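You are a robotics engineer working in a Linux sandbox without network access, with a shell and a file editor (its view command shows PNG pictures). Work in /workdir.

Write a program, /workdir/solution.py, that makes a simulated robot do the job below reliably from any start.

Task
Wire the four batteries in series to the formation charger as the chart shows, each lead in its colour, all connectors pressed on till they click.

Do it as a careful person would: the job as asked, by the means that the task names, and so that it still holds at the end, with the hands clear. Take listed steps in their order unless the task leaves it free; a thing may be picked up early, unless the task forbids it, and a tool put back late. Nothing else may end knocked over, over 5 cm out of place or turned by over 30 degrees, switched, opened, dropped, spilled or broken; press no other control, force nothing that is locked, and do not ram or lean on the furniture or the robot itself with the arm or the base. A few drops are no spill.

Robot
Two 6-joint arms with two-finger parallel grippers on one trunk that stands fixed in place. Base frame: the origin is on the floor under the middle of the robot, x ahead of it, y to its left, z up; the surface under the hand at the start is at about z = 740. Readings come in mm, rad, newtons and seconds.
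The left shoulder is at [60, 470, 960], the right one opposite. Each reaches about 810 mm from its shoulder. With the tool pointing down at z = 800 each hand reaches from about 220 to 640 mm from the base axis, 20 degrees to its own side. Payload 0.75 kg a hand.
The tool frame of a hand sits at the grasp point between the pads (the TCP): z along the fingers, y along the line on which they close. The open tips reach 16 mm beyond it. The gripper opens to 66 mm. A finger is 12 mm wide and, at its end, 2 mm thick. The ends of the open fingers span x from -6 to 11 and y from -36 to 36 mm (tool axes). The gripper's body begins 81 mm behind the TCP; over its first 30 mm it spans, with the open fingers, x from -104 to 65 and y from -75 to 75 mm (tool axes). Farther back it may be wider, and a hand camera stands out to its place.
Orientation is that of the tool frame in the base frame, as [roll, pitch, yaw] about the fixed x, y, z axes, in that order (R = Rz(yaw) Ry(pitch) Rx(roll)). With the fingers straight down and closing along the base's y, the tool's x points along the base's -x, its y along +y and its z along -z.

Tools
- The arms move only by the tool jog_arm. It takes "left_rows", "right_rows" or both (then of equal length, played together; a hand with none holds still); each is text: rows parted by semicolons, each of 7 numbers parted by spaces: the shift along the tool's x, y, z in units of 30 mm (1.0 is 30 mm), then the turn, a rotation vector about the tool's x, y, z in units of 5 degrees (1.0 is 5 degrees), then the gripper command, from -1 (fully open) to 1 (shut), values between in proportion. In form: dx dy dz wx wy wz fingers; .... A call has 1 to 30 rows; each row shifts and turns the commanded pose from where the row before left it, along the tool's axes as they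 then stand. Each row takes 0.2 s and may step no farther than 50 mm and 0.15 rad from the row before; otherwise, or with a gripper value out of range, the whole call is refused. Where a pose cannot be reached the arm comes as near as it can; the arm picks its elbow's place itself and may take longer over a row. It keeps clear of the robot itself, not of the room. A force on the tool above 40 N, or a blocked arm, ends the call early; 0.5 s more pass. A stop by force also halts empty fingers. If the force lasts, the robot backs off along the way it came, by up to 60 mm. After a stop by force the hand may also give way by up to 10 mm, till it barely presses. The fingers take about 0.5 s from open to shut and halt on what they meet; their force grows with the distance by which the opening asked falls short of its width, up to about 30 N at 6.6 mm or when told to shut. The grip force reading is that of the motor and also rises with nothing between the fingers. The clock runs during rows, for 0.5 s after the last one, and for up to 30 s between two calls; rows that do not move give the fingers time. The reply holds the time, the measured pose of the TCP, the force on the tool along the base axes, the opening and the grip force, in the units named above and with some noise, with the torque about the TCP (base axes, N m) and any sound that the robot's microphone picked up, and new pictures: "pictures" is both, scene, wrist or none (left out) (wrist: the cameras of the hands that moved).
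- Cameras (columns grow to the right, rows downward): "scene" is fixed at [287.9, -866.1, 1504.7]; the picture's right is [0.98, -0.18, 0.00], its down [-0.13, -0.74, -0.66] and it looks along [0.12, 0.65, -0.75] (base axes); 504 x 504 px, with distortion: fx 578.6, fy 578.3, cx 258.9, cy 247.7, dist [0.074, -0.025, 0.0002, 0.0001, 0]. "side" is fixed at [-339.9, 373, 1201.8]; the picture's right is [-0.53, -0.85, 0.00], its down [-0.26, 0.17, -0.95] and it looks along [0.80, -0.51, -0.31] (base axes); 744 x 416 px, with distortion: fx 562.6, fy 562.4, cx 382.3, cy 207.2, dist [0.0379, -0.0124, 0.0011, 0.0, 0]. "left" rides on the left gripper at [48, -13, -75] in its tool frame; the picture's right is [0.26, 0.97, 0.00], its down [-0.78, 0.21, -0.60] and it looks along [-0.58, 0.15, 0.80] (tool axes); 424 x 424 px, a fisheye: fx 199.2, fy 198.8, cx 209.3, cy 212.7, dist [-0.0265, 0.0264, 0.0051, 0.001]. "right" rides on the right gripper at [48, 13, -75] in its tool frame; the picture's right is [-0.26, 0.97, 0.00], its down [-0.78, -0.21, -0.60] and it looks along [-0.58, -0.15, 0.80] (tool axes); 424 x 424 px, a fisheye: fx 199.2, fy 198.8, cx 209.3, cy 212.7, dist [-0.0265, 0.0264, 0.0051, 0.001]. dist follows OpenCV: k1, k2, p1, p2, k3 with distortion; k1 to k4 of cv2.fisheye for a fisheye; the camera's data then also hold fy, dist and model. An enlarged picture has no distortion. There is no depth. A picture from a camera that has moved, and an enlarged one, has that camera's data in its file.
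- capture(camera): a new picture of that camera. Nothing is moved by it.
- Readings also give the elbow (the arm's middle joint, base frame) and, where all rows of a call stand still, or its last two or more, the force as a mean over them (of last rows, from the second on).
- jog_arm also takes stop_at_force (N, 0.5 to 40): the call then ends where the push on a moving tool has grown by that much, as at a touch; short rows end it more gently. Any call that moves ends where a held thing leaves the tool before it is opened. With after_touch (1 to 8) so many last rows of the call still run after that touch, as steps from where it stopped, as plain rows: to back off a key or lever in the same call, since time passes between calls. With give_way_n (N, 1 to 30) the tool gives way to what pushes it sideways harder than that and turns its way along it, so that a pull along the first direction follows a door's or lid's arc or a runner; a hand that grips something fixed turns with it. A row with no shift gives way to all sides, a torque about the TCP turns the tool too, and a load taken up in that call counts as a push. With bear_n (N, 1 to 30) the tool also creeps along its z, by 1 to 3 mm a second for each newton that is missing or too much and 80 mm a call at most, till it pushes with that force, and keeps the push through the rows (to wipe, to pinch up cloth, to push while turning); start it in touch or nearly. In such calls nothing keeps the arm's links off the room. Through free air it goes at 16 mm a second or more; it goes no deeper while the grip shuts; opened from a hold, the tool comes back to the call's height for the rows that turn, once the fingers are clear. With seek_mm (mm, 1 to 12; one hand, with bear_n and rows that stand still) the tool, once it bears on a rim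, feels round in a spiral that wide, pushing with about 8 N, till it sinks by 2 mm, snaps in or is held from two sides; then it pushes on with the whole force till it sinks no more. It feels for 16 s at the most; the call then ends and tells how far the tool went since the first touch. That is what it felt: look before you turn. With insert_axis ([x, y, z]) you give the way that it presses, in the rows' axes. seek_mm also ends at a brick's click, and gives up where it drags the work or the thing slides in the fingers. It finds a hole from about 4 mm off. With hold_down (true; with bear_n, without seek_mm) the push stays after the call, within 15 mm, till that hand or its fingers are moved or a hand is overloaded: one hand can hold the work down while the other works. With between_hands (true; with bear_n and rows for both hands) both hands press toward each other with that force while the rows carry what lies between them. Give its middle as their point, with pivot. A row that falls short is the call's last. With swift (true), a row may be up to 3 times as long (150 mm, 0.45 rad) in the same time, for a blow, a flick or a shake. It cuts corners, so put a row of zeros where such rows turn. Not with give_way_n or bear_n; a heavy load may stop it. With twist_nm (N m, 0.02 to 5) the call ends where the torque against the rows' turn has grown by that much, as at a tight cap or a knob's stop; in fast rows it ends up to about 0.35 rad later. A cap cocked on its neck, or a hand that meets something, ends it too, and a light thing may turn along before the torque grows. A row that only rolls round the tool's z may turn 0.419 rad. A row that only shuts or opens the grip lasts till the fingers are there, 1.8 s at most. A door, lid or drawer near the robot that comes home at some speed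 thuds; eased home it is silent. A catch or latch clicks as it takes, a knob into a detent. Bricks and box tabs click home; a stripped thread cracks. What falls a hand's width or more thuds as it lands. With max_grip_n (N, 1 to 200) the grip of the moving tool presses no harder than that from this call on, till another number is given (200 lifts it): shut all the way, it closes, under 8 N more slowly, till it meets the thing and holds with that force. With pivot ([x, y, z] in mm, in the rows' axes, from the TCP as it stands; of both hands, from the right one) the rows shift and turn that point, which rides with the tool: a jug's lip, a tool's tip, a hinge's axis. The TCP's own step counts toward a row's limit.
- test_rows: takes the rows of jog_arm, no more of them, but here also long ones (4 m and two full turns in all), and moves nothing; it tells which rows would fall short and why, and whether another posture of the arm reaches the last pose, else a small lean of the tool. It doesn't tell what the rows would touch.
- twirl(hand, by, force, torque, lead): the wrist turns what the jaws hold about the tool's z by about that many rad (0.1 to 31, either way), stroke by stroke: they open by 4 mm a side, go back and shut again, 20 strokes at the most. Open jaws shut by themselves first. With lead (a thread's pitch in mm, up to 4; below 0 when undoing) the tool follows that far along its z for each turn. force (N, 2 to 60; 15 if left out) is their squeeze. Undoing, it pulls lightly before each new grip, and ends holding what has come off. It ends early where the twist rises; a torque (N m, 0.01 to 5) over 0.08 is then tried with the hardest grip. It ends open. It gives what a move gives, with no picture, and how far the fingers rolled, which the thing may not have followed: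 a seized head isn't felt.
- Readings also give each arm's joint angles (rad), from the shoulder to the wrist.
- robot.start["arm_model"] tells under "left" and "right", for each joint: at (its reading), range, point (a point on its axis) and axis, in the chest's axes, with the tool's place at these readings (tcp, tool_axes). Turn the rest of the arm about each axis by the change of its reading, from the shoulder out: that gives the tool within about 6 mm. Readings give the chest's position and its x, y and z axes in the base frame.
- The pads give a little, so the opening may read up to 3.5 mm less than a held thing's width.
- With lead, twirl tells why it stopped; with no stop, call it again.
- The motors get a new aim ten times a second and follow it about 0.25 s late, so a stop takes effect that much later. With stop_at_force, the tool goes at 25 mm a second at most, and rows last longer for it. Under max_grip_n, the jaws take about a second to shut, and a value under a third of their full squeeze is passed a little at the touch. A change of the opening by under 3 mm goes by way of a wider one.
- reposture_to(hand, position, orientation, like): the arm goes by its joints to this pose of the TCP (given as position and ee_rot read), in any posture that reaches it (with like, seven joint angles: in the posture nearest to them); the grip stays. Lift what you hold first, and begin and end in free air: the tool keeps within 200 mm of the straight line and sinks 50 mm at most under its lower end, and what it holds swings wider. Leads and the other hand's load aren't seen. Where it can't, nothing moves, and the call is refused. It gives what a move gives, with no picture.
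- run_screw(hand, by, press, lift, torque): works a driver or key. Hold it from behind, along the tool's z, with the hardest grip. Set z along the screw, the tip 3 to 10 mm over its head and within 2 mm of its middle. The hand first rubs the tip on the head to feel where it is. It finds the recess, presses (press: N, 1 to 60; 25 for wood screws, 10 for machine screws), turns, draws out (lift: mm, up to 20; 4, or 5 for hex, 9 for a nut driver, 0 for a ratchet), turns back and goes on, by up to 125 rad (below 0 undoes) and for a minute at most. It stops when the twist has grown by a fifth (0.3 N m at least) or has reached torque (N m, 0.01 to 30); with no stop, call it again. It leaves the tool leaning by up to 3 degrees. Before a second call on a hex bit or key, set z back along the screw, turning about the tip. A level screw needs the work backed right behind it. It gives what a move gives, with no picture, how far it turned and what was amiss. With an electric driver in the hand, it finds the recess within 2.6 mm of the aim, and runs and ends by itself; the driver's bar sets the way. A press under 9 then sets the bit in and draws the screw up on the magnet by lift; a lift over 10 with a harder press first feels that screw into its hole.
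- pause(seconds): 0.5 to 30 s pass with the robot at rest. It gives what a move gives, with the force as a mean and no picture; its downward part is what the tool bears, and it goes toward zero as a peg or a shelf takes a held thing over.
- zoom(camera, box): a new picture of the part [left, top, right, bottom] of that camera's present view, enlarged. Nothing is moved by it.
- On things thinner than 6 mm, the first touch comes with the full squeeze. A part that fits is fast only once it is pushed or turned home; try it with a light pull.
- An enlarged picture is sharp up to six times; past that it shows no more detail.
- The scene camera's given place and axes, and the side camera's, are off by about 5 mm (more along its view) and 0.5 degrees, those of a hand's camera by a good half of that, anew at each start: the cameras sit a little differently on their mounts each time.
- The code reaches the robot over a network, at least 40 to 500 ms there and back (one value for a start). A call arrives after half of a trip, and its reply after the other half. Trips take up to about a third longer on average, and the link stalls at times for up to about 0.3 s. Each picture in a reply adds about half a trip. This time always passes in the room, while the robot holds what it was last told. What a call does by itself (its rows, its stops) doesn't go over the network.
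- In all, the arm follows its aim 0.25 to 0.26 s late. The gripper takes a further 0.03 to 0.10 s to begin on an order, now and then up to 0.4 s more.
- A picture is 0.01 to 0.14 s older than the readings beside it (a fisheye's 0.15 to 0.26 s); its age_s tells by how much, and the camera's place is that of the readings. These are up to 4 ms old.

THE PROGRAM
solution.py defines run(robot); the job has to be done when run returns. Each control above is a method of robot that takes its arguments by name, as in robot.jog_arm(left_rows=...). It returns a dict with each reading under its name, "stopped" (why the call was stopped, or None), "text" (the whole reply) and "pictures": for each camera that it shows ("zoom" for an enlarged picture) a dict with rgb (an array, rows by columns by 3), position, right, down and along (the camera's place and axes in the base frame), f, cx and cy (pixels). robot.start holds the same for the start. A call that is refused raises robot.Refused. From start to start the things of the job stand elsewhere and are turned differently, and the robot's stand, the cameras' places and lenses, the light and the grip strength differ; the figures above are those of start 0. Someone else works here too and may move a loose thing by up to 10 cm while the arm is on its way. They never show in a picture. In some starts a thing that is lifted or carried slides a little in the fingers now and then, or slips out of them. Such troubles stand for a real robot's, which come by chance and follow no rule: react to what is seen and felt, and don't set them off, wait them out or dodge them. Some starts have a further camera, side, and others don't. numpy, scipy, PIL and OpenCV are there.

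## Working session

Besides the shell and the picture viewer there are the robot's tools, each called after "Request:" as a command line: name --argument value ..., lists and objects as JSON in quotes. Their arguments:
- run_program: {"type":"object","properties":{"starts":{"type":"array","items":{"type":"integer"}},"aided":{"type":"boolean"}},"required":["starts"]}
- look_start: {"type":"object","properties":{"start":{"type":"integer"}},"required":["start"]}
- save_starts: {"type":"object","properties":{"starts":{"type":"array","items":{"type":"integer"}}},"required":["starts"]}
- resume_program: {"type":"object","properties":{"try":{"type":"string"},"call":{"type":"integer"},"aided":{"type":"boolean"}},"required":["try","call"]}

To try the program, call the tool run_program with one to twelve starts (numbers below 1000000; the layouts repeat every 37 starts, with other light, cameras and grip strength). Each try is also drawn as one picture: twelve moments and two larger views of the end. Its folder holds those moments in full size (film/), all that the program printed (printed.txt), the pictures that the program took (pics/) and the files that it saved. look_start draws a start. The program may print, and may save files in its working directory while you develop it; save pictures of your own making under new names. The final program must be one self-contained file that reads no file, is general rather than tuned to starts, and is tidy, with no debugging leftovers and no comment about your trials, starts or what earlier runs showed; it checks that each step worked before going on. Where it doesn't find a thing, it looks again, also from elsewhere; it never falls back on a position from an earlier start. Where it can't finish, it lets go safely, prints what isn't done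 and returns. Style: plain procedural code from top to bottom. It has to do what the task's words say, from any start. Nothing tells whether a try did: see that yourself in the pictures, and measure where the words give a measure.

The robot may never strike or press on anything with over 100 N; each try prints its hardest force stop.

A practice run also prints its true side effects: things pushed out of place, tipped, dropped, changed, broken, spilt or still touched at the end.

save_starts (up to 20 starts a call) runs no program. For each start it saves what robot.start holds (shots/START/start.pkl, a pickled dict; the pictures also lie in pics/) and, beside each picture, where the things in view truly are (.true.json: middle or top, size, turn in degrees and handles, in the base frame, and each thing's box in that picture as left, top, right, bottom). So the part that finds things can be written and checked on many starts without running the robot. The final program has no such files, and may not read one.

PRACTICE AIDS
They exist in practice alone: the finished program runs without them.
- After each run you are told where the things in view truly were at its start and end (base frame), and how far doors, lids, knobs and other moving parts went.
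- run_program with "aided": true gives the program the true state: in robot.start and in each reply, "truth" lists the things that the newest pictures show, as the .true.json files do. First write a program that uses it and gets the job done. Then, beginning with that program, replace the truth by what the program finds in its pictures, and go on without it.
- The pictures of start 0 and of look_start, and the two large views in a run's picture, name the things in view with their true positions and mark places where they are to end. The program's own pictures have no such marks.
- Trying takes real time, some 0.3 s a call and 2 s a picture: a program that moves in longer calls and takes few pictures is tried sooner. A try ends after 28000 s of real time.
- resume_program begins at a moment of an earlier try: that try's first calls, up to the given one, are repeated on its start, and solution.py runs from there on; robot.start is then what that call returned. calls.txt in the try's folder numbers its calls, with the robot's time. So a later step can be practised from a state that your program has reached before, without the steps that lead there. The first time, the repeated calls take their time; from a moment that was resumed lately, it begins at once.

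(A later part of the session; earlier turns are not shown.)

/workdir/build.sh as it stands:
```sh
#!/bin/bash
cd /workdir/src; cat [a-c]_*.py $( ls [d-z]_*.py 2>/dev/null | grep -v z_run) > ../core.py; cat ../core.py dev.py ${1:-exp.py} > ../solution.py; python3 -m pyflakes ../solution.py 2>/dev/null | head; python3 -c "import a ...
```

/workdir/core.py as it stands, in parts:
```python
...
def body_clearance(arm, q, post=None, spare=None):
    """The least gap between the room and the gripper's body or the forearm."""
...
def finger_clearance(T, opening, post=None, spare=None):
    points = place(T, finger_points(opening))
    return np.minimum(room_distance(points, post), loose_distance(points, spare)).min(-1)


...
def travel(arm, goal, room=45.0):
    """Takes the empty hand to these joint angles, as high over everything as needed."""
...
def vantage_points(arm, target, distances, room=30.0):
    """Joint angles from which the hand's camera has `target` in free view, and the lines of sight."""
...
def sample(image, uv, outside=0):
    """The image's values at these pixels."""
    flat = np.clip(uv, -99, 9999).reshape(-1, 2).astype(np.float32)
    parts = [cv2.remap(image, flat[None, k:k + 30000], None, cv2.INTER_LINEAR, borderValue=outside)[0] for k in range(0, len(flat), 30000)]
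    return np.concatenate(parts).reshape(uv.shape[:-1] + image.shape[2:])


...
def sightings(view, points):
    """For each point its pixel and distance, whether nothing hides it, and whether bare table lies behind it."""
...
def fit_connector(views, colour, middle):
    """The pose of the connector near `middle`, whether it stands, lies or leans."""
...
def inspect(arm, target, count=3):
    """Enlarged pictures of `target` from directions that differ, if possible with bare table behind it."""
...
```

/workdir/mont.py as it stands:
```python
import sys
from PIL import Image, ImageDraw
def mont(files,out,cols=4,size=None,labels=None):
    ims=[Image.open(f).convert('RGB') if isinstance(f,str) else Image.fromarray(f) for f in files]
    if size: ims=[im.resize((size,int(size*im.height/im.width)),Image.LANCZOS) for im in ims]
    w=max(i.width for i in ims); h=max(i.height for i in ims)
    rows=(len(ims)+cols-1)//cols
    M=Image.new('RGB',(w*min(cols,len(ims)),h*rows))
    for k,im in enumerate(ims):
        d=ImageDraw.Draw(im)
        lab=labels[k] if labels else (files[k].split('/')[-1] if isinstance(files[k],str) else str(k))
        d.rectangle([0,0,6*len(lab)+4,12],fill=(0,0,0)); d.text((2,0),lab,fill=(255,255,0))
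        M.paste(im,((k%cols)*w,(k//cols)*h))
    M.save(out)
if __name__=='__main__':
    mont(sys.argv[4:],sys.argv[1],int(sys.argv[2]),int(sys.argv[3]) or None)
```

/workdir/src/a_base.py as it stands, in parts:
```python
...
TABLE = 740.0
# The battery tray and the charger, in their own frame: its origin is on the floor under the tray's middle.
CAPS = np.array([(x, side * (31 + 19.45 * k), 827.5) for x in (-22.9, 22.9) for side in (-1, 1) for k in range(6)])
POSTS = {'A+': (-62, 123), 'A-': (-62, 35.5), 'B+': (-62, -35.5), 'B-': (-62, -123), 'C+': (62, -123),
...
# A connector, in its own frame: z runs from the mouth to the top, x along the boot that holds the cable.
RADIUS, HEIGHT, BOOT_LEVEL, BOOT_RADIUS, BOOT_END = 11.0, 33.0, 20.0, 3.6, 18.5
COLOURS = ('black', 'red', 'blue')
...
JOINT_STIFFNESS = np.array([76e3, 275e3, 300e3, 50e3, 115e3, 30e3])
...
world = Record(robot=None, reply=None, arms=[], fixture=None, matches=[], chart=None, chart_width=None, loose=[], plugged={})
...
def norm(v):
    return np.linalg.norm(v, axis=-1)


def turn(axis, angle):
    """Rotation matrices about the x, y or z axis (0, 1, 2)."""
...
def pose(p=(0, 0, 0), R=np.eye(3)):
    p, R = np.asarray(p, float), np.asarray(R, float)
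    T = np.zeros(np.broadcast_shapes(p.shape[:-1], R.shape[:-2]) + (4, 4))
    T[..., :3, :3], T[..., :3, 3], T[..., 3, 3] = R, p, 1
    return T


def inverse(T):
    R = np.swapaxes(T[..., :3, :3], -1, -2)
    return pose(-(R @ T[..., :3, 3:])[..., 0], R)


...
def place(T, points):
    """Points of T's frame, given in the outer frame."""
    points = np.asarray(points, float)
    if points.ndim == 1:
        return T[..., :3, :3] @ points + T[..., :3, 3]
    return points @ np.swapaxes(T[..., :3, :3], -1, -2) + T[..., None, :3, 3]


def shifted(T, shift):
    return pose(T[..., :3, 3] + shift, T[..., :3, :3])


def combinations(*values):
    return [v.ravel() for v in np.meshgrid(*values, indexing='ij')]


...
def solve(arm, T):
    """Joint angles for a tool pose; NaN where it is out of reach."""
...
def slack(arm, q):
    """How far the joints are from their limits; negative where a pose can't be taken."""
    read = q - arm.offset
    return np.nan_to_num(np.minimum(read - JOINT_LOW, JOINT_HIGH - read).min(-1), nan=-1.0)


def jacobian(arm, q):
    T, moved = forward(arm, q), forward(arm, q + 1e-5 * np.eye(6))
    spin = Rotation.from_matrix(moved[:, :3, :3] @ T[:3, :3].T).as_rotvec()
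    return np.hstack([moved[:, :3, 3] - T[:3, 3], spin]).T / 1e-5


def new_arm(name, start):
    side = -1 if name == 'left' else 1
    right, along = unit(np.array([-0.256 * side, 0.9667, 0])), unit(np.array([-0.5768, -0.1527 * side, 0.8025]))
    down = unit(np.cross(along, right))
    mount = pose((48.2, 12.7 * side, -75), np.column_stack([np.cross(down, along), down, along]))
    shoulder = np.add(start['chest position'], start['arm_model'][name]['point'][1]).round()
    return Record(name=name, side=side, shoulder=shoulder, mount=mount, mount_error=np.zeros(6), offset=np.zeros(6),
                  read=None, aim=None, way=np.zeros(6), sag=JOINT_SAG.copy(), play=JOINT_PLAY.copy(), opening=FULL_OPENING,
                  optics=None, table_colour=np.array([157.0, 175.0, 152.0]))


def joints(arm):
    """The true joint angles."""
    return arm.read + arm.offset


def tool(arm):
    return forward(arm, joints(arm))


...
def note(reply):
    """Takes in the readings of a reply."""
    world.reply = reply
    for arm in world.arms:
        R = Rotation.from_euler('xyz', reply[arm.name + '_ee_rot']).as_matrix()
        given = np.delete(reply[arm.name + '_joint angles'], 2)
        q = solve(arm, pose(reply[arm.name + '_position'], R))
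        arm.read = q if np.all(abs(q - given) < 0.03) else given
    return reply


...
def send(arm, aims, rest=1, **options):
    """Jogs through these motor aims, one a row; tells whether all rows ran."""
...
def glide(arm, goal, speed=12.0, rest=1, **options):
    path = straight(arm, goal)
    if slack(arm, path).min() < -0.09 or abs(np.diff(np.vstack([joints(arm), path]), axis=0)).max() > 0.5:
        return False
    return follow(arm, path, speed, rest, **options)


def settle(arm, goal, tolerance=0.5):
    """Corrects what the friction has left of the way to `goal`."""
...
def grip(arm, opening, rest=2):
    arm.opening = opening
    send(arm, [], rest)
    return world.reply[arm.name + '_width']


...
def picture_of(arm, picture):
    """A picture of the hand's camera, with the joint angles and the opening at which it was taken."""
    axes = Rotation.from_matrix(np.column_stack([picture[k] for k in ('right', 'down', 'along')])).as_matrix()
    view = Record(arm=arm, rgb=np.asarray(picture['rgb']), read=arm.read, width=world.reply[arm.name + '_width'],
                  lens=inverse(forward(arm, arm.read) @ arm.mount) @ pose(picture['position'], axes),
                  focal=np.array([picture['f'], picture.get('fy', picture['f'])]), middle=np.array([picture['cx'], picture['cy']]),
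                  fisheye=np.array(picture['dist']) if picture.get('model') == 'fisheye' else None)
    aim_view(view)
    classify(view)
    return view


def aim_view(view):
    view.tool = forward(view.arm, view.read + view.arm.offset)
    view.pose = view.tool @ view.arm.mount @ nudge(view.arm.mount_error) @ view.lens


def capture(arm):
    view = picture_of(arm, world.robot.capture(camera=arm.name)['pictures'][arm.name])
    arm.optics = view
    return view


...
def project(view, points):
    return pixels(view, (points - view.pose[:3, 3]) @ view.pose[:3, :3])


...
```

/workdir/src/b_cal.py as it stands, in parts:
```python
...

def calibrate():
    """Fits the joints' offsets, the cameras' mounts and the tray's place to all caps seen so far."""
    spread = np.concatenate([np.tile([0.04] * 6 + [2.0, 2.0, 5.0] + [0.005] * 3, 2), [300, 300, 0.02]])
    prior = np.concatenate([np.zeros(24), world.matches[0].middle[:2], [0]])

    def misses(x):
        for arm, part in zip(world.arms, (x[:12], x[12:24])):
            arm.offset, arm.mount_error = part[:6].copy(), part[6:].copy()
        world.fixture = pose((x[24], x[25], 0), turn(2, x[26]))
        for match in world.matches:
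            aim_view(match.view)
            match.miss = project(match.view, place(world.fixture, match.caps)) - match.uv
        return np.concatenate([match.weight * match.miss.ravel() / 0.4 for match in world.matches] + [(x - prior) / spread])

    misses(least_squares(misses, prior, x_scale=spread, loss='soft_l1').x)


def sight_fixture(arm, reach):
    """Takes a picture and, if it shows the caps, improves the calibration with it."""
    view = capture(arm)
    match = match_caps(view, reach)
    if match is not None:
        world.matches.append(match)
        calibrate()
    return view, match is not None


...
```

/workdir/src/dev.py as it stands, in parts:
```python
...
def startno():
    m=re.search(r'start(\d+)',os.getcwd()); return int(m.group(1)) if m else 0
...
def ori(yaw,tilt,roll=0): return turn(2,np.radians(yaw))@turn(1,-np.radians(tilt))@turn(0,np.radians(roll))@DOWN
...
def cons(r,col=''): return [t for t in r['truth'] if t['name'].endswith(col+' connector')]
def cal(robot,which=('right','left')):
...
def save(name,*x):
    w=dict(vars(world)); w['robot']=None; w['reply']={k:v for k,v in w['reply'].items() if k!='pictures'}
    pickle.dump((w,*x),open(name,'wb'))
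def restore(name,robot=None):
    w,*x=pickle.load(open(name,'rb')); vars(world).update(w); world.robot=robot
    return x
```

View /workdir/start0/pics/000_scene.png

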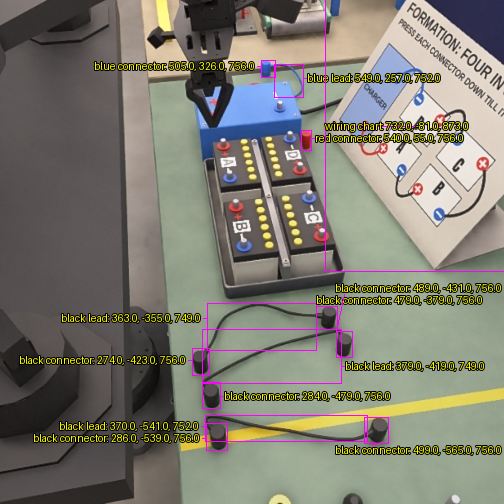

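```bash
cd /workdir; python3 - <<'E'
import re
s=open('src/a_base.py').read()
s=s.replace("CAPS = np.array([(x, side * (31 + 19.45 * k), 827.5) for x in (-22.9, 22.9)","CAPS = np.array([(x, side * (31.3 + 19.5 * k), 828.2) for x in (-23, 23)")
s=s.replace("return Record(name=name, side=side, shoulder=shoulder, mount=mount,","return Record(name=name, side=side, shoulder=shoulder, told_shoulder=shoulder, mount=mount,")
s=s.replace("q = solve(arm, pose(reply[arm.name + '_position'], R))","q = solve(arm, pose(reply[arm.name + '_position'] + arm.shoulder - arm.told_shoulder, R))")
s=s.replace("pose(picture['position'], axes),","pose(picture['position'] + arm.shoulder - arm.told_shoulder, axes),")
s=s.replace("BOOT_RADIUS, BOOT_END = 11.0, 33.0, 20.0, 3.6, 18.5","BOOT_RADIUS, BOOT_END = 11.0, 33.0, 20.0, 3.6, 21.0")
open('src/a_base.py','w').write(s)
s=open('src/b_cal.py').read()
a=s.index("def calibrate():"); b=s.index("def sight_fixture")
s=s[:a]+'''def calibrate():
    """Fits the joints' offsets, the shoulders' places, the cameras' mounts and the tray's place to all caps seen so far."""
    spread = np.concatenate([np.tile([0.04] * 6 + [2.0, 2.0, 5.0] + [0.005] * 3 + [5.0, 5.0, 2.5], 2), [300, 300, 0.003]])
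    prior = np.concatenate([np.zeros(30), world.matches[0].middle[:2], [0]])

    def misses(x):
        for arm, part in zip(world.arms, (x[:15], x[15:30])):
            arm.offset, arm.mount_error, arm.shoulder = part[:6].copy(), part[6:12].copy(), arm.told_shoulder + part[12:]
        world.fixture = pose((x[30], x[31], 0), turn(2, x[32]))
        for match in world.matches:
            aim_view(match.view)
            match.miss = project(match.view, place(world.fixture, match.caps)) - match.uv
        return np.concatenate([match.weight * match.miss.ravel() / 0.4 for match in world.matches] + [(x - prior) / spread])

    misses(least_squares(misses, prior, x_scale=spread, loss='soft_l1').x)
    errors = [np.median(norm(match.miss)) for match in world.matches]
    if len(errors) > 4 and max(errors) > 1 + 2 * np.median(errors):
        del world.matches[np.argmax(errors)]
        calibrate()


'''+s[b:]
open('src/b_cal.py','w').write(s)
E
./build.sh; cat > m18.py <<'E'
exec(open('core.py').read()); exec(open('src/dev.py').read())
FIX={4:(525,-50),7:(475,-100),12:(525,-100),21:(475,-100),9:(425,-200),17:(475,-200),18:(425,-100),55:(425,-100)}
OLD=np.array([(x, side * (31 + 19.45 * k), 827.5) for x in (-22.9, 22.9) for side in (-1, 1) for k in range(6)])
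def load(st):
    x=restore(f'runs/0{13 if st not in(18,55) else 12}_start{st}/st.pkl')
    for a in world.arms: a.told_shoulder=a.shoulder
    for m in world.matches:
        m.caps=CAPS[norm(m.caps[:,None]-OLD).argmin(1)]
        if not hasattr(m.view,'lens'): m.view.lens=np.eye(4)
    t0=time.time(); calibrate(); return x
if __name__=='__main__':
  for st,c in FIX.items():
    t0=time.time(); load(st)
    print(st,(world.fixture[:2,3]-c).round(1),np.degrees(world.fixture[1,0]).round(2),len(world.matches),np.round([np.sqrt((m.miss**2).mean()) for m in world.matches],2),round(time.time()-t0,1))
    for a in world.arms: print('    ',np.degrees(a.offset).round(1),a.mount_error[:3].round(1),(a.shoulder-a.told_shoulder).round(1))
E
python3 m18.py
```

```text
4 [ 7.2 -1. ] -0.04 17 [0.32 0.57 0.18 0.26 0.16 0.65 0.18 0.5  0.28 0.35 0.32 0.24 0.26 0.41 0.4  0.2  0.35] 0.9
     [-1.1  0.  -0.6  3.8 -1.9 -0.1] [ 0.4  4.4 -0.3] [-1.7  1.8 -3.7]
     [ 0.3  0.   0.1 -0.3 -2.3  1. ] [-1.7  2.4 -1.4] [ 1.7 -1.8 -0.2]
7 [-0.9  0.3] -0.07 17 [0.17 0.23 0.19 0.11 0.28 0.18 0.11 0.13 0.47 0.26 0.15 0.15 0.13 0.17 0.1  0.2  0.34] 0.7
     [-0.9 -0.1  0.5  1.2 -0.2  2.3] [-0.9 -1.4  3.1] [-4.  -1.5 -0.6]
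     [-0.3  0.1  0.2  0.5  1.2  3. ] [ 1.8 -0.2 -7.1] [4.  1.5 0.5]
12 [-1.8 -3.9] -0.06 17 [0.22 0.22 0.21 0.18 0.24 0.19 0.16 0.12 0.14 0.22 0.27 0.14 0.17 0.14 0.21 0.15 0.21] 1.0
     [-0.5  0.2 -0.3  2.9 -1.7  3.5] [ 1.8  2.4 -2.1] [-3.5  3.1  2.2]
     [ 0.1  0.  -0.3 -0.4  2.1 -1.8] [-0.7  1.1  1. ] [ 3.5 -3.1 -2.9]
21 [-0.9  2.3] 0.02 17 [0.11 0.21 0.13 0.17 0.11 0.26 0.14 0.13 0.1  0.13 0.14 0.15 0.14 0.15 0.18 0.11 0.29] 1.0
     [-0.3  0.2  0.1 -0.5  1.5  2.5] [-0.9  2.3  1.1] [ 1.4 -0.3 -1. ]
     [-0.  -0.2  0.1  0.8 -0.7  2.5] [-2.8  3.3 -1.2] [-1.4  0.3 -1.7]
9 [-1.6 -3.7] -0.03 17 [0.41 0.45 0.43 0.68 0.39 0.59 0.42 0.44 0.5  3.22 0.63 0.76 0.81 0.46 0.93 0.63 0.81] 1.2
     [-1.8 -0.1 -0.3  6.2  0.1  0.3] [ 2.4  0.9 -2.2] [-0.8  3.7 -1.1]
     [ 1.  -0.3  0.1 -2.1  0.2  2.7] [-0.9  0.4 -1.4] [ 0.8 -3.7 -1. ]
17 [ 1.5 -2.4] -0.03 17 [0.12 0.22 0.18 0.15 0.16 0.15 0.19 0.15 0.18 0.17 0.11 0.11 0.13 0.1  0.1  0.12 0.23] 1.0
     [ 0.   0.2 -0.3  0.8 -1.1 -0.7] [-2.4  2.9 -3. ] [-1.4  2.4  0.2]
     [ 0.5  0.5 -0.3 -1.2 -0.1  0.7] [ 4.8 -0.2  3.4] [ 1.4 -2.4  0.7]
18 [-5.1  0.6] 0.03 17 [0.37 0.16 0.16 0.2  0.1  0.19 0.13 0.14 0.16 0.16 0.09 0.22 0.17 0.11 0.16 0.11 0.24] 0.9
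     [ 0.1  0.3 -0.   0.5  0.9 -0.3] [1.2 1.1 1.2] [1.5 1.7 0.3]
     [ 0.2  0.5 -0.2  0.3  0.8 -1.2] [ 0.3  1.7 -1.9] [-1.5 -1.7  0.7]
55 [-0.6 -0. ] -0.03 17 [0.19 0.2  0.11 0.19 0.16 0.21 0.13 0.18 0.16 0.14 0.12 0.25 0.12 0.11 0.16 0.1  0.1 ] 0.8
     [-0.5  0.2 -0.1  0.5  0.8 -1.2] [-0.6 -1.7  8.9] [-1.3 -1.2 -0.2]
     [-0.2  0.3 -0.1  0.3  0.8 -1.6] [ 2.5  1.8 -1.1] [ 1.3  1.2 -0.8]
```

```bash
cd /workdir; cat > src/exp.py <<'E'
FIXT={18:(425,-100),55:(425,-100),92:(425,-100),129:(425,-100),33:(525,-150),1:(475,0),9:(425,-200),27:(525,0),17:(475,-200),4:(525,-50),7:(475,-100),21:(475,-100),12:(525,-100)}
def run(robot):
    import sys; sys.stdout=open('log.txt','w',buffering=1)
    V=cal(robot,('left',)); a=world.arms[0]; d=np.append(world.fixture[:2,3]-FIXT[startno()],0)
    q,s=vantage_points(a,place(world.fixture,(-60,300,740)),[330]); travel(a,q[s[:,2].argmin()]); r=robot.capture(camera='left')
    C=[t for t in cons(r) if t['tilt']==0 and not t['name'].startswith('black')]
    print([(t['name'],t['centre'],t['yaw']) for t in C])
    best=None
    for t in C:
        c=np.array(t['centre'])+d
        for yaw in (t['yaw'],t['yaw']+180):
            T=pose([c[0],c[1],TABLE+10+16],ori(yaw,0)); q=solve(a,T)
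            if slack(a,q)<0.05: continue
            sc=min(body_clearance(a,q),finger_clearance(T,44)+10,30)-0.02*norm(c-place(world.fixture,(-62,218,756)))
            if best is None or sc>best[0]: best=sc,t,yaw,c
    print(best); _,t,yaw,c=best
    f=fit_connector(inspect(a,c),t['name'].split()[0],c); print('fit',f.middle-c,f.flaw)
    c=f.middle; R=ori(yaw,0); T=pose([c[0],c[1],TABLE+10+16]-R[:,0]*2.7,R)
    grip(a,44); travel(a,solve(a,shifted(T,[0,0,60]))); glide(a,shifted(T,[0,0,30])); settle(a,shifted(T,[0,0,30])); glide(a,T,8); settle(a,T)
    print('width',grip(a,0,5),world.reply['left_finger_force'])
    G=inverse(tool(a))@pose([c[0],c[1],TABLE])
    glide(a,shifted(T,[0,0,125]))
    P=place(world.fixture,[-62.3,219.5,0]); R=ori(-20,0)
    def at(z): return pose(np.array([P[0],P[1],z])-R@G[:3,3],R)
    glide(a,at(850),20); settle(a,at(850))
    def show(tag):
        r=world.reply; z=robot.zoom(camera='left',box=[130,130,290,290]); k=min(cons(z),key=lambda t:norm(np.array(t['centre'])-tool(a)[:3,3]))
        print(tag,'pred',(place(tool(a)@G,[0,0,16.5])-d).round(1),'true',k['centre'],k['tilt'],'F',r.get('left_mean force'),'w',r['left_width'],r['stopped'],[l for l in r['text'].split('\n') if 'sound' in l or 'click' in l or 'hear' in l],sorted(set(r)-set(K0)))
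    K0=list(world.reply); show('hover'); save('st.pkl',G,d)
    glide(a,at(845),3); settle(a,at(845),0.3); show('845')
    for z in(842,840,838,836): glide(a,at(z),2,rest=3); show(str(z))
    base=a.aim; J=jacobian(a,joints(a))[:3]
    for f in (5,10,15,20,25,30,35,40,45,50):
        ok=send(a,[base+J.T@[0,0,-f]/JOINT_STIFFNESS],rest=3); show('f%d'%f)
        if not ok: break
    print(world.reply['text'])
    glide(a,tool(a)); grip(a,40,4); show('open'); glide(a,shifted(tool(a),[0,0,50])); show('end')
E
./build.sh
```

```text
(no output)
```

Request:
run_program --starts '[18,55]' --aided true

```text
start 18: the program ran to its end; ended at 134 s after 93 calls; force stops 0; side effects: none; picture: runs/014_start18/film.png
truly, at the start (base frame, mm): red lead middle [382.0, 241.0, 749.0]; red connector middle [274.0, 216.0, 756.0], turned 62.0 degrees; red connector middle [478.0, 261.0, 756.0], turned -96.0 degrees; black lead middle [346.0, -329.0, 750.0]; black connector middle [274.0, -374.0, 756.0], turned 135.0 degrees; black connector middle [479.0, -329.0, 756.0], turned 170.0 degrees; black lead middle [399.0, -416.0, 755.0]; black connector middle [283.0, -428.0, 756.0], turned -71.0 degrees; black connector middle [488.0, -385.0, 756.0], turned -6.0 degrees; black lead middle [420.0, -480.0, 751.0]; black connector middle [328.0, -494.0, 756.0], turned -161.0 degrees; black connector middle [502.0, -487.0, 756.0], turned 13.0 degrees; blue lead middle [406.0, 312.0, 753.0]; blue connector middle [284.0, 273.0, 756.0], turned 9.0 degrees; blue connector middle [489.0, 315.0, 756.0], turned -34.0 degrees
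truly, at the end (base frame, mm): red lead middle [382.0, 239.0, 749.0]; red connector middle [273.0, 212.0, 756.0], turned 61.0 degrees; red connector middle [478.0, 261.0, 756.0], turned -95.0 degrees; black lead middle [346.0, -329.0, 750.0]; black connector middle [274.0, -374.0, 756.0], turned 135.0 degrees; black connector middle [479.0, -329.0, 756.0], turned 170.0 degrees; black lead middle [399.0, -416.0, 755.0]; black connector middle [283.0, -428.0, 756.0], turned -71.0 degrees; black connector middle [488.0, -385.0, 756.0], turned -6.0 degrees; black lead middle [420.0, -480.0, 751.0]; black connector middle [328.0, -494.0, 756.0], turned -161.0 degrees; black connector middle [502.0, -487.0, 756.0], turned 13.0 degrees; blue lead middle [413.0, 191.0, 815.0]; blue connector middle [363.0, 120.0, 847.0], turned -19.0 degrees; blue connector middle [422.0, 244.0, 761.0], turned 44.0 degrees; knurled thumb nut middle [350.0, -590.0, 750.0], turned -90.0 degrees

start 55: the program ran to its end; ended at 130 s after 92 calls; force stops 0; side effects: none; picture: runs/014_start55/film.png
truly, at the start (base frame, mm): red lead middle [382.0, 241.0, 749.0]; red connector middle [274.0, 216.0, 756.0], turned 62.0 degrees; red connector middle [478.0, 261.0, 756.0], turned -96.0 degrees; black lead middle [346.0, -329.0, 750.0]; black connector middle [274.0, -374.0, 756.0], turned 135.0 degrees; black connector middle [479.0, -329.0, 756.0], turned 170.0 degrees; black lead middle [399.0, -416.0, 755.0]; black connector middle [283.0, -428.0, 756.0], turned -71.0 degrees; black connector middle [488.0, -385.0, 756.0], turned -6.0 degrees; black lead middle [420.0, -480.0, 751.0]; black connector middle [328.0, -494.0, 756.0], turned -161.0 degrees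; black connector middle [502.0, -487.0, 756.0], turned 13.0 degrees; blue lead middle [406.0, 312.0, 753.0]; blue connector middle [284.0, 273.0, 756.0], turned 9.0 degrees; blue connector middle [489.0, 315.0, 756.0], turned -34.0 degrees
truly, at the end (base frame, mm): red lead middle [382.0, 239.0, 749.0]; red connector middle [274.0, 214.0, 756.0], turned 61.0 degrees; red connector middle [478.0, 261.0, 756.0], turned -95.0 degrees; black lead middle [346.0, -329.0, 750.0]; black connector middle [274.0, -374.0, 756.0], turned 135.0 degrees; black connector middle [479.0, -329.0, 756.0], turned 170.0 degrees; black lead middle [399.0, -416.0, 755.0]; black connector middle [283.0, -428.0, 756.0], turned -71.0 degrees; black connector middle [488.0, -385.0, 756.0], turned -6.0 degrees; black lead middle [420.0, -480.0, 751.0]; black connector middle [328.0, -494.0, 756.0], turned -161.0 degrees; black connector middle [502.0, -487.0, 756.0], turned 13.0 degrees; blue lead middle [410.0, 187.0, 815.0]; blue connector middle [363.0, 120.0, 847.0], turned -23.0 degrees; blue connector middle [418.0, 238.0, 760.0], turned 5.0 degrees; knurled thumb nut middle [350.0, -590.0, 750.0], turned -90.0 degrees
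```

```bash
cd /workdir; cat runs/014_start18/log.txt; cat runs/014_start55/log.txt | head -40
```

```text
left [-0.4  0.1 -0.   0.5  0.9 -0.9] [1.3 1.3 1.2] [(17, 0.19), (17, 0.12), (24, 0.35), (19, 0.16), (20, 0.13), (14, 0.18), (16, 0.1), (24, 0.12)]
right [ 0.5 -0.   0.1 -0.2  0.2 -0.8] [-0.   0.  -0.1] [(19, 0.19)]
fixture [423.1  -98.13] -0.01 51.8
[('red connector', [274.0, 216.0, 756.0], 62.0), ('red connector', [478.0, 261.0, 756.0], -96.0), ('blue connector', [284.0, 273.0, 756.0], 9.0), ('blue connector', [489.0, 315.0, 756.0], -34.0)]
(np.float64(16.401442411010535), {'name': 'blue connector', 'centre': [284.0, 273.0, 756.0], 'size': [22.0, 22.0, 33.0], 'yaw': 9.0, 'tilt': 0, 'foot_top_z': [740.0, 773.0]}, 9.0, array([282.1 , 274.87, 756.  ]))
fit [-0.86 -0.57 -0.37] 0.04141675212858817
width 21.0 33.0
hover pred [363.3 119.8 866.5] true [363.0, 120.0, 867.0] 0 F None w 21.0 None [] []
845 pred [363.9 118.9 861.9] true [364.0, 119.0, 862.0] 0 F None w 21.0 None [] []
842 pred [363.3 118.5 859.4] true [363.0, 119.0, 860.0] 0 F [-0.66, 0.95, 0.73] w 21.0 None [] ['left_mean force', 'right_mean force']
840 pred [362.5 119.  857.4] true [362.0, 120.0, 858.0] 0 F [0.69, -0.45, 2.08] w 21.0 None [] ['left_mean force', 'right_mean force']
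838 pred [363.2 119.2 855.8] true [363.0, 120.0, 856.0] 0 F [0.62, -0.07, 1.76] w 21.0 None [] ['left_mean force', 'right_mean force']
836 pred [362.9 119.1 854.1] true [363.0, 120.0, 855.0] 0 F [-0.2, -0.03, 4.04] w 21.0 None [] ['left_mean force', 'right_mean force']
f5 pred [363.1 119.2 851.6] true [363.0, 120.0, 852.0] 1 F [0.44, -0.4, 8.16] w 21.0 None [] ['left_mean force', 'right_mean force']
f10 pred [363.4 119.2 850.5] true [363.0, 120.0, 851.0] 1 F [1.06, -0.73, 11.73] w 21.0 None [] ['left_mean force', 'right_mean force']
f15 pred [363.1 119.1 846.6] true [363.0, 120.0, 847.0] 1 F [3.78, -4.15, 11.59] w 21.0 None ['heard: snap'] ['heard', 'left_mean force', 'right_mean force']
f20 pred [363.1 119.1 845.9] true [363.0, 120.0, 847.0] 0 F [1.91, -1.61, 15.38] w 21.0 None [] ['left_mean force', 'right_mean force']
f25 pred [363.2 119.3 845.6] true [363.0, 120.0, 846.0] 0 F [0.08, 0.41, 20.34] w 21.0 None [] ['left_mean force', 'right_mean force']
f30 pred [362.9 119.4 844.6] true [363.0, 120.0, 846.0] 0 F [4.75, -4.5, 23.06] w 21.1 None [] ['left_mean force', 'right_mean force']
f35 pred [361.5 120.2 839.4] true [363.0, 120.0, 846.0] 0 F [4.37, -4.95, 21.82] w 20.9 None [] ['left_mean force', 'right_mean force']
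f40 pred [360.6 120.4 836.8] true [363.0, 120.0, 846.0] 0 F [5.9, -7.45, 22.31] w 20.9 None [] ['left_mean force', 'right_mean force']
f45 pred [360.1 120.8 834.5] true [363.0, 120.0, 846.0] 0 F [6.19, -7.51, 26.3] w 20.9 None [] ['left_mean force', 'right_mean force']
f50 pred [360.2 120.8 834.5] true [363.0, 120.0, 846.0] 0 F [5.14, -6.21, 31.42] w 20.9 None [] ['left_mean force', 'right_mean force']
time: 127.5
left_position: [361.5, 118.1, 846.1]
left_ee_rot: [3.129, -0.002, 2.801]
left_ft_force: [4.0, -5.6, 31.8]
left_mean force: [5.14, -6.21, 31.42]
left_wrist_torque: [-0.45, -0.15, 0.02]
left_width: 20.9
left_finger_force: 31.9
left_joint angles: [0.866, 0.525, 0.0, 1.545, -0.01, 1.08, 0.531]
left_elbow: [191.1, 316.1, 1190.0]
right_position: [316.9, -473.7, 1068.8]
right_ee_rot: [3.136, 0.019, 3.117]
right_ft_force: [1.1, 0.5, 0.0]
right_mean force: [0.24, -0.18, -0.13]
right_wrist_torque: [0.03, 0.0, -0.01]
right_width: 66.0
right_finger_force: 0.0
right_joint angles: [-0.019, -0.349, 0.0, 1.899, 0.005, 1.574, 0.005]
right_elbow: [13.1, -468.9, 1261.9]
left joints allow a turn about the tool's z of: [3.491, -2.443]
chest position: [-0.3, -0.3, 959.9]
chest axes: [[1.0, 0.0, 0.0002], [0.0, 1.0, 0.0003], [-0.0002, -0.0003, 1.0]]
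open pred [360.2 120.8 834.8] true [363.0, 120.0, 847.0] 0 F [-1.3, 1.34, -0.07] w 39.9 None [] ['left_mean force', 'right_mean force']
end pred [358.8 122.2 882.3] true [363.0, 120.0, 847.0] 0 F None w 39.9 None [] []
left [-0.2  0.3 -0.   0.5  0.8 -1. ] [-0.2 -1.8  8.7] [(15, 0.12), (14, 0.11), (24, 0.16), (18, 0.09), (22, 0.09), (14, 0.1), (13, 0.09), (22, 0.12)]
right [ 0.4  0.1  0.1  0.1 -0.1 -1.1] [-0.1  0.   0.2] [(18, 0.11)]
fixture [422.97 -99.98] -0.01 51.3
[('red connector', [274.0, 216.0, 756.0], 62.0), ('red connector', [478.0, 261.0, 756.0], -96.0), ('blue connector', [284.0, 273.0, 756.0], 9.0), ('blue connector', [489.0, 315.0, 756.0], -34.0)]
(np.float64(16.406521904240833), {'name': 'blue connector', 'centre': [284.0, 273.0, 756.0], 'size': [22.0, 22.0, 33.0], 'yaw': 9.0, 'tilt': 0, 'foot_top_z': [740.0, 773.0]}, 9.0, array([281.97, 273.02, 756.  ]))
fit [-0.33  0.17 -0.04] 0.04267731045070136
width 21.2 21.7
hover pred [362.8 119.  865.8] true [363.0, 118.0, 867.0] 0 F None w 21.2 None [] []
845 pred [363.2 119.  861. ] true [363.0, 118.0, 862.0] 0 F None w 21.2 None [] []
842 pred [362.4 120.4 856.7] true [362.0, 119.0, 858.0] 1 F [-1.0, 1.06, 0.72] w 21.2 None [] ['left_mean force', 'right_mean force']
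840 pred [363.3 120.7 856. ] true [363.0, 120.0, 857.0] 1 F [-0.51, 1.3, 1.35] w 21.2 None [] ['left_mean force', 'right_mean force']
838 pred [363.7 120.7 854.7] true [363.0, 120.0, 856.0] 1 F [0.18, 0.84, 2.11] w 21.2 None [] ['left_mean force', 'right_mean force']
836 pred [363.6 120.7 853.3] true [363.0, 120.0, 854.0] 1 F [-0.25, 2.02, 4.64] w 21.2 None [] ['left_mean force', 'right_mean force']
f5 pred [363.4 120.8 851. ] true [363.0, 120.0, 852.0] 1 F [-0.29, 2.41, 7.25] w 21.2 None [] ['left_mean force', 'right_mean force']
f10 pred [363.4 120.8 850.5] true [363.0, 120.0, 852.0] 1 F [1.95, -0.67, 10.06] w 21.2 None [] ['left_mean force', 'right_mean force']
f15 pred [362.9 121.3 845.7] true [362.0, 120.0, 847.0] 3 F [1.98, -0.31, 11.2] w 21.2 None ['heard: snap'] ['heard', 'left_mean force', 'right_mean force']
f20 pred [363.  121.2 845.6] true [362.0, 120.0, 847.0] 3 F [2.71, -0.91, 16.09] w 21.2 None [] ['left_mean force', 'right_mean force']
f25 pred [363.4 121.1 844.2] true [363.0, 120.0, 846.0] 0 F [4.51, -3.11, 18.64] w 21.2 None [] ['left_mean force', 'right_mean force']
f30 pred [361.8 121.6 839.1] true [363.0, 120.0, 846.0] 0 F [4.47, -3.98, 17.8] w 21.2 None [] ['left_mean force', 'right_mean force']
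f35 pred [360.9 122.1 835.7] true [363.0, 120.0, 846.0] 0 F [5.48, -5.64, 17.97] w 21.2 None [] ['left_mean force', 'right_mean force']
f40 pred [360.8 122.2 835.3] true [363.0, 120.0, 846.0] 0 F [4.6, -3.97, 22.33] w 21.2 None [] ['left_mean force', 'right_mean force']
f45 pred [360.8 122.2 835.2] true [363.0, 120.0, 846.0] 0 F [6.4, -6.23, 29.29] w 21.2 None [] ['left_mean force', 'right_mean force']
f50 pred [360.7 121.9 835.3] true [363.0, 120.0, 846.0] 0 F [4.69, -4.18, 32.31] w 21.2 None [] ['left_mean force', 'right_mean force']
time: 123.9
left_position: [362.9, 117.2, 846.4]
left_ee_rot: [3.135, -0.002, 2.807]
left_ft_force: [4.1, -3.9, 31.9]
left_mean force: [4.69, -4.18, 32.31]
left_wrist_torque: [-0.4, -0.11, 0.04]
left_width: 21.2
left_finger_force: 21.9
left_joint angles: [0.864, 0.527, 0.0, 1.541, -0.005, 1.079, 0.531]
left_elbow: [192.0, 316.0, 1189.0]
right_position: [313.9, -474.4, 1072.3]
right_ee_rot: [-3.14, 0.002, 3.112]
right_ft_force: [0.8, 0.2, -0.1]
right_mean force: [0.26, 0.17, -0.13]
right_wrist_torque: [0.01, -0.01, 0.02]
right_width: 65.9
right_finger_force: 0.0
```

```bash
cd /workdir; ls runs/014_start18/film runs/014_start18/pics | head -60 | tr '\n' ' '; cat > m19.py <<'E'
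from m18 import *
from mont import mont
V,S,TR,C=load(12)
mont([v.rgb for v in S[:11]]+[C[0][1][0].rgb],'view/a.png',4,424)
import json
seen={}
for s in range(37):
    for f in ('scene','left','right','side'):
        try: T=json.load(open(f'shots/{s}/pics/000_{f}.true.json'))['things']
        except: continue
        for t in T:
            if 'connector' not in t['name'] and 'lead' not in t['name'] and 'chart' not in t['name']: seen[(s,t['name'])]=t
for k,t in list(seen.items())[:40]: print(k,t['centre'],t.get('size'))
E
python3 m19.py
```

```text
runs/014_start18/film: 00_0s.png 01_10s.png 02_23s.png 03_36s.png 04_52s.png 05_66s.png 06_72s.png 07_83s.png 08_96s.png 09_109s.png 10_122s.png 11_134s.png  runs/014_start18/pics: 000_left.json 000_left.png 000_right.json 000_right.png 000_scene.json 000_scene.png 000_side.json 000_side.png 008_right.json 008_right.png 012_left.json 012_left.png 015_left.json 015_left.png 017_left.json 017_left.png 020_left.json 020_left.png 023_left.json 023_left.png 025_left.json 025_left.png 028_left.json 028_left.png 030_left.json 030_left.png 034_left.json 034_left.png 037_zoom.json 037_zoom.png 039_zoom.json 039_zoom.png 042_zoom.json 042_zoom.png 068_zoom.json 068_zoom.png 076_zoom.json 076_zoom.png 078_zoom.json 078_zoom.png 080_zoom.json 080_zoom.png 083_zoom.json 083_zoom.png 085_zoom.json (2, 'knurled thumb nut') [350.0, -640.0, 750.0] [29.0, 29.0, 21.0]
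(7, 'knurled thumb nut') [400.0, -590.0, 750.0] [29.0, 29.0, 21.0]
(11, 'knurled thumb nut') [450.0, -590.0, 750.0] [29.0, 29.0, 21.0]
(13, 'knurled thumb nut') [450.0, -590.0, 750.0] [29.0, 29.0, 21.0]
(15, 'knurled thumb nut') [350.0, -690.0, 750.0] [29.0, 29.0, 21.0]
(19, 'knurled thumb nut') [350.0, -690.0, 750.0] [29.0, 29.0, 21.0]
(21, 'knurled thumb nut') [400.0, -590.0, 750.0] [29.0, 29.0, 21.0]
(22, 'knurled thumb nut') [400.0, -640.0, 750.0] [29.0, 29.0, 21.0]
(29, 'knurled thumb nut') [400.0, -590.0, 750.0] [29.0, 29.0, 21.0]
(31, 'knurled thumb nut') [350.0, -590.0, 750.0] [29.0, 29.0, 21.0]
(32, 'knurled thumb nut') [350.0, -640.0, 750.0] [29.0, 29.0, 21.0]
(33, 'knurled thumb nut') [450.0, -640.0, 750.0] [29.0, 29.0, 21.0]
```

View /workdir/view/a.png

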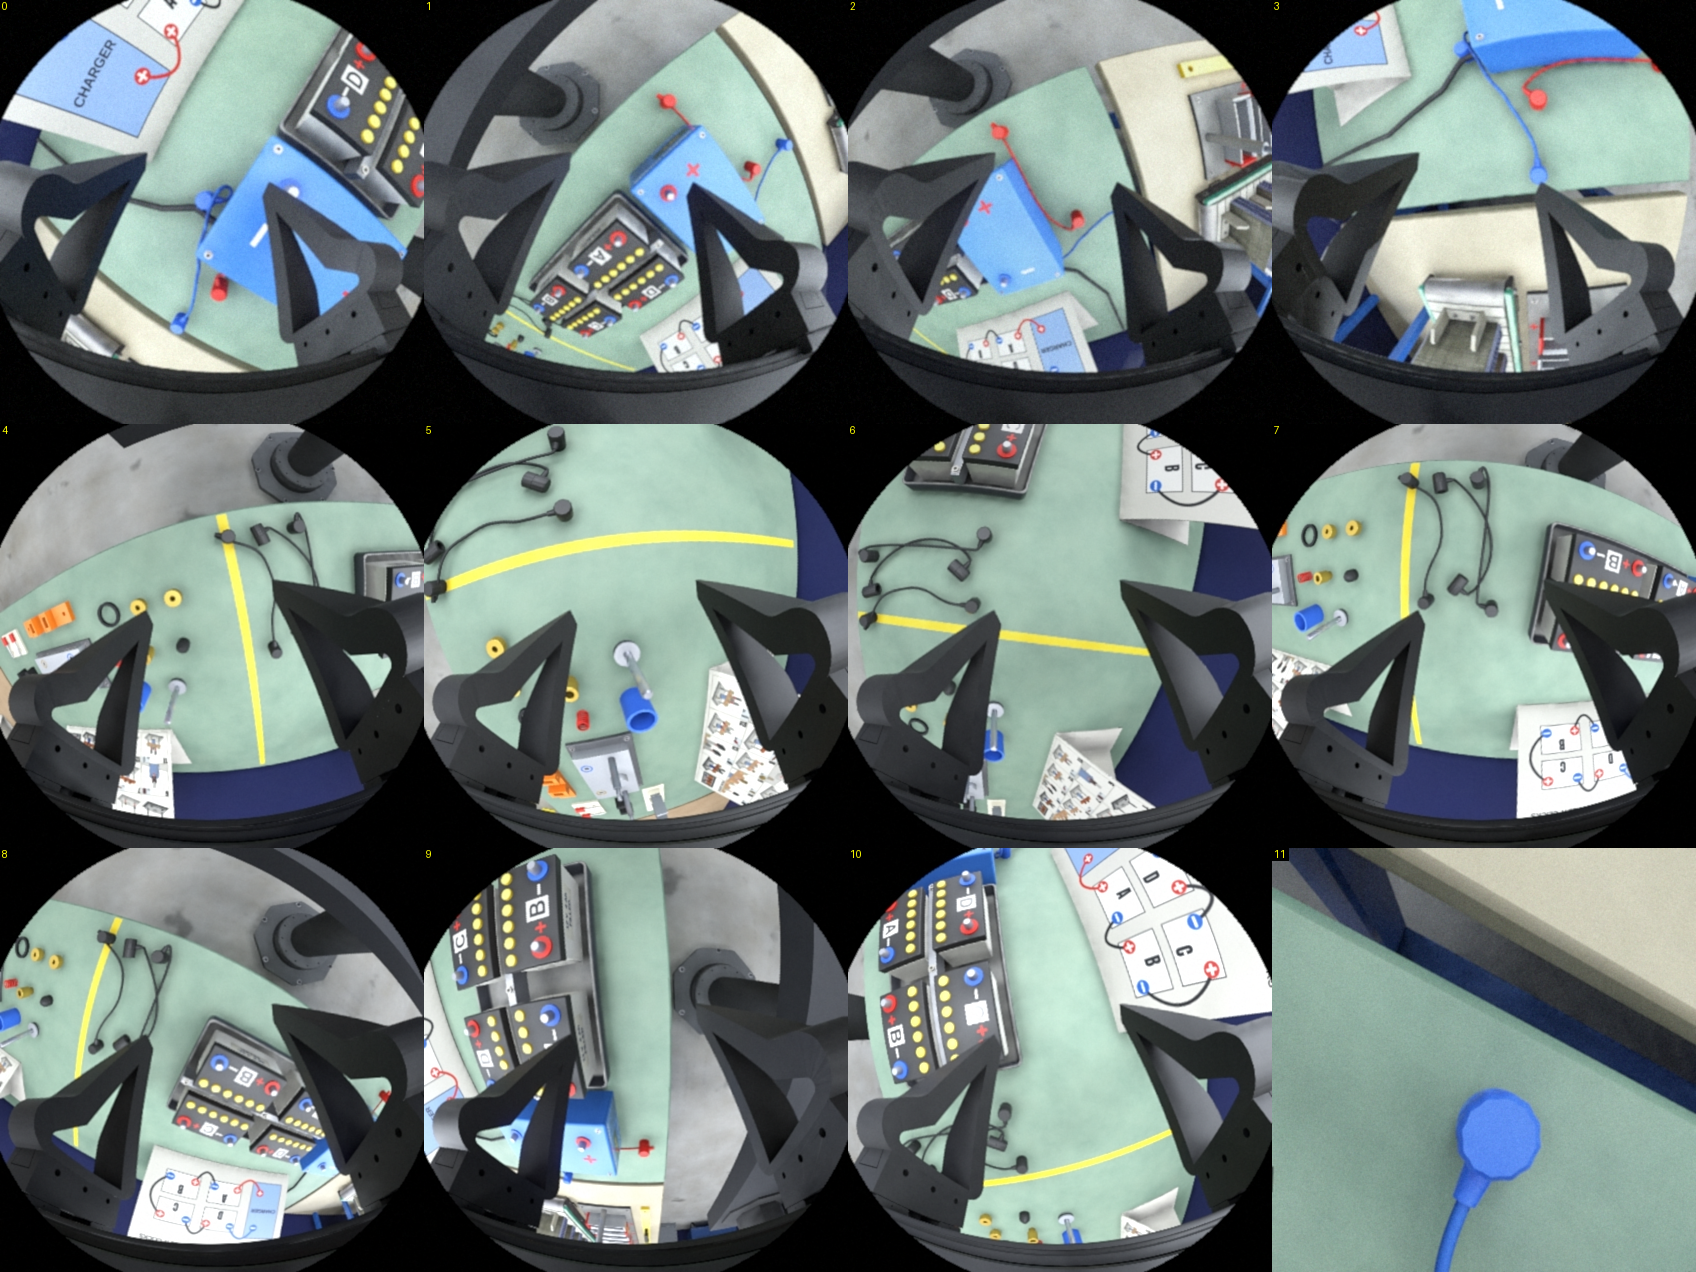

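```bash
cd /workdir; cat > m20.py <<'E'
from m18 import *
from mont import mont
ims=[]
for st in (12,17,4):
    V,S,TR,C=load(st)
    x,y=np.arange(-220,460,2.),np.arange(-800,640,2.)
    G=place(world.fixture,np.column_stack(combinations(x,y,[TABLE]))); st_=[]
    for v in S:
        aim_view(v); uv,d,vis,bare=sightings(v,G); c=sample(v.rgb,uv).astype(float); c[~vis]=np.nan; st_.append(c)
    im=np.nan_to_num(np.nanmedian(st_,0)).reshape(len(x),len(y),3).astype(np.uint8)[::-1,::-1].copy()
    for gx in range(-200,460,100): cv2.line(im,(0,int((x[-1]-gx)/2)),(999,int((x[-1]-gx)/2)),(255,0,255)); cv2.putText(im,str(gx),(0,int((x[-1]-gx)/2)),0,.35,(255,255,0))
    for gy in range(-800,640,100): cv2.line(im,(int((y[-1]-gy)/2),0),(int((y[-1]-gy)/2),999),(255,0,255)); cv2.putText(im,str(gy),(int((y[-1]-gy)/2),10),0,.35,(255,255,0))
    ims.append(im)
mont(ims,'view/a.png',1,1080)
E
python3 m20.py 2>/dev/null
```

```text
(no output)
```

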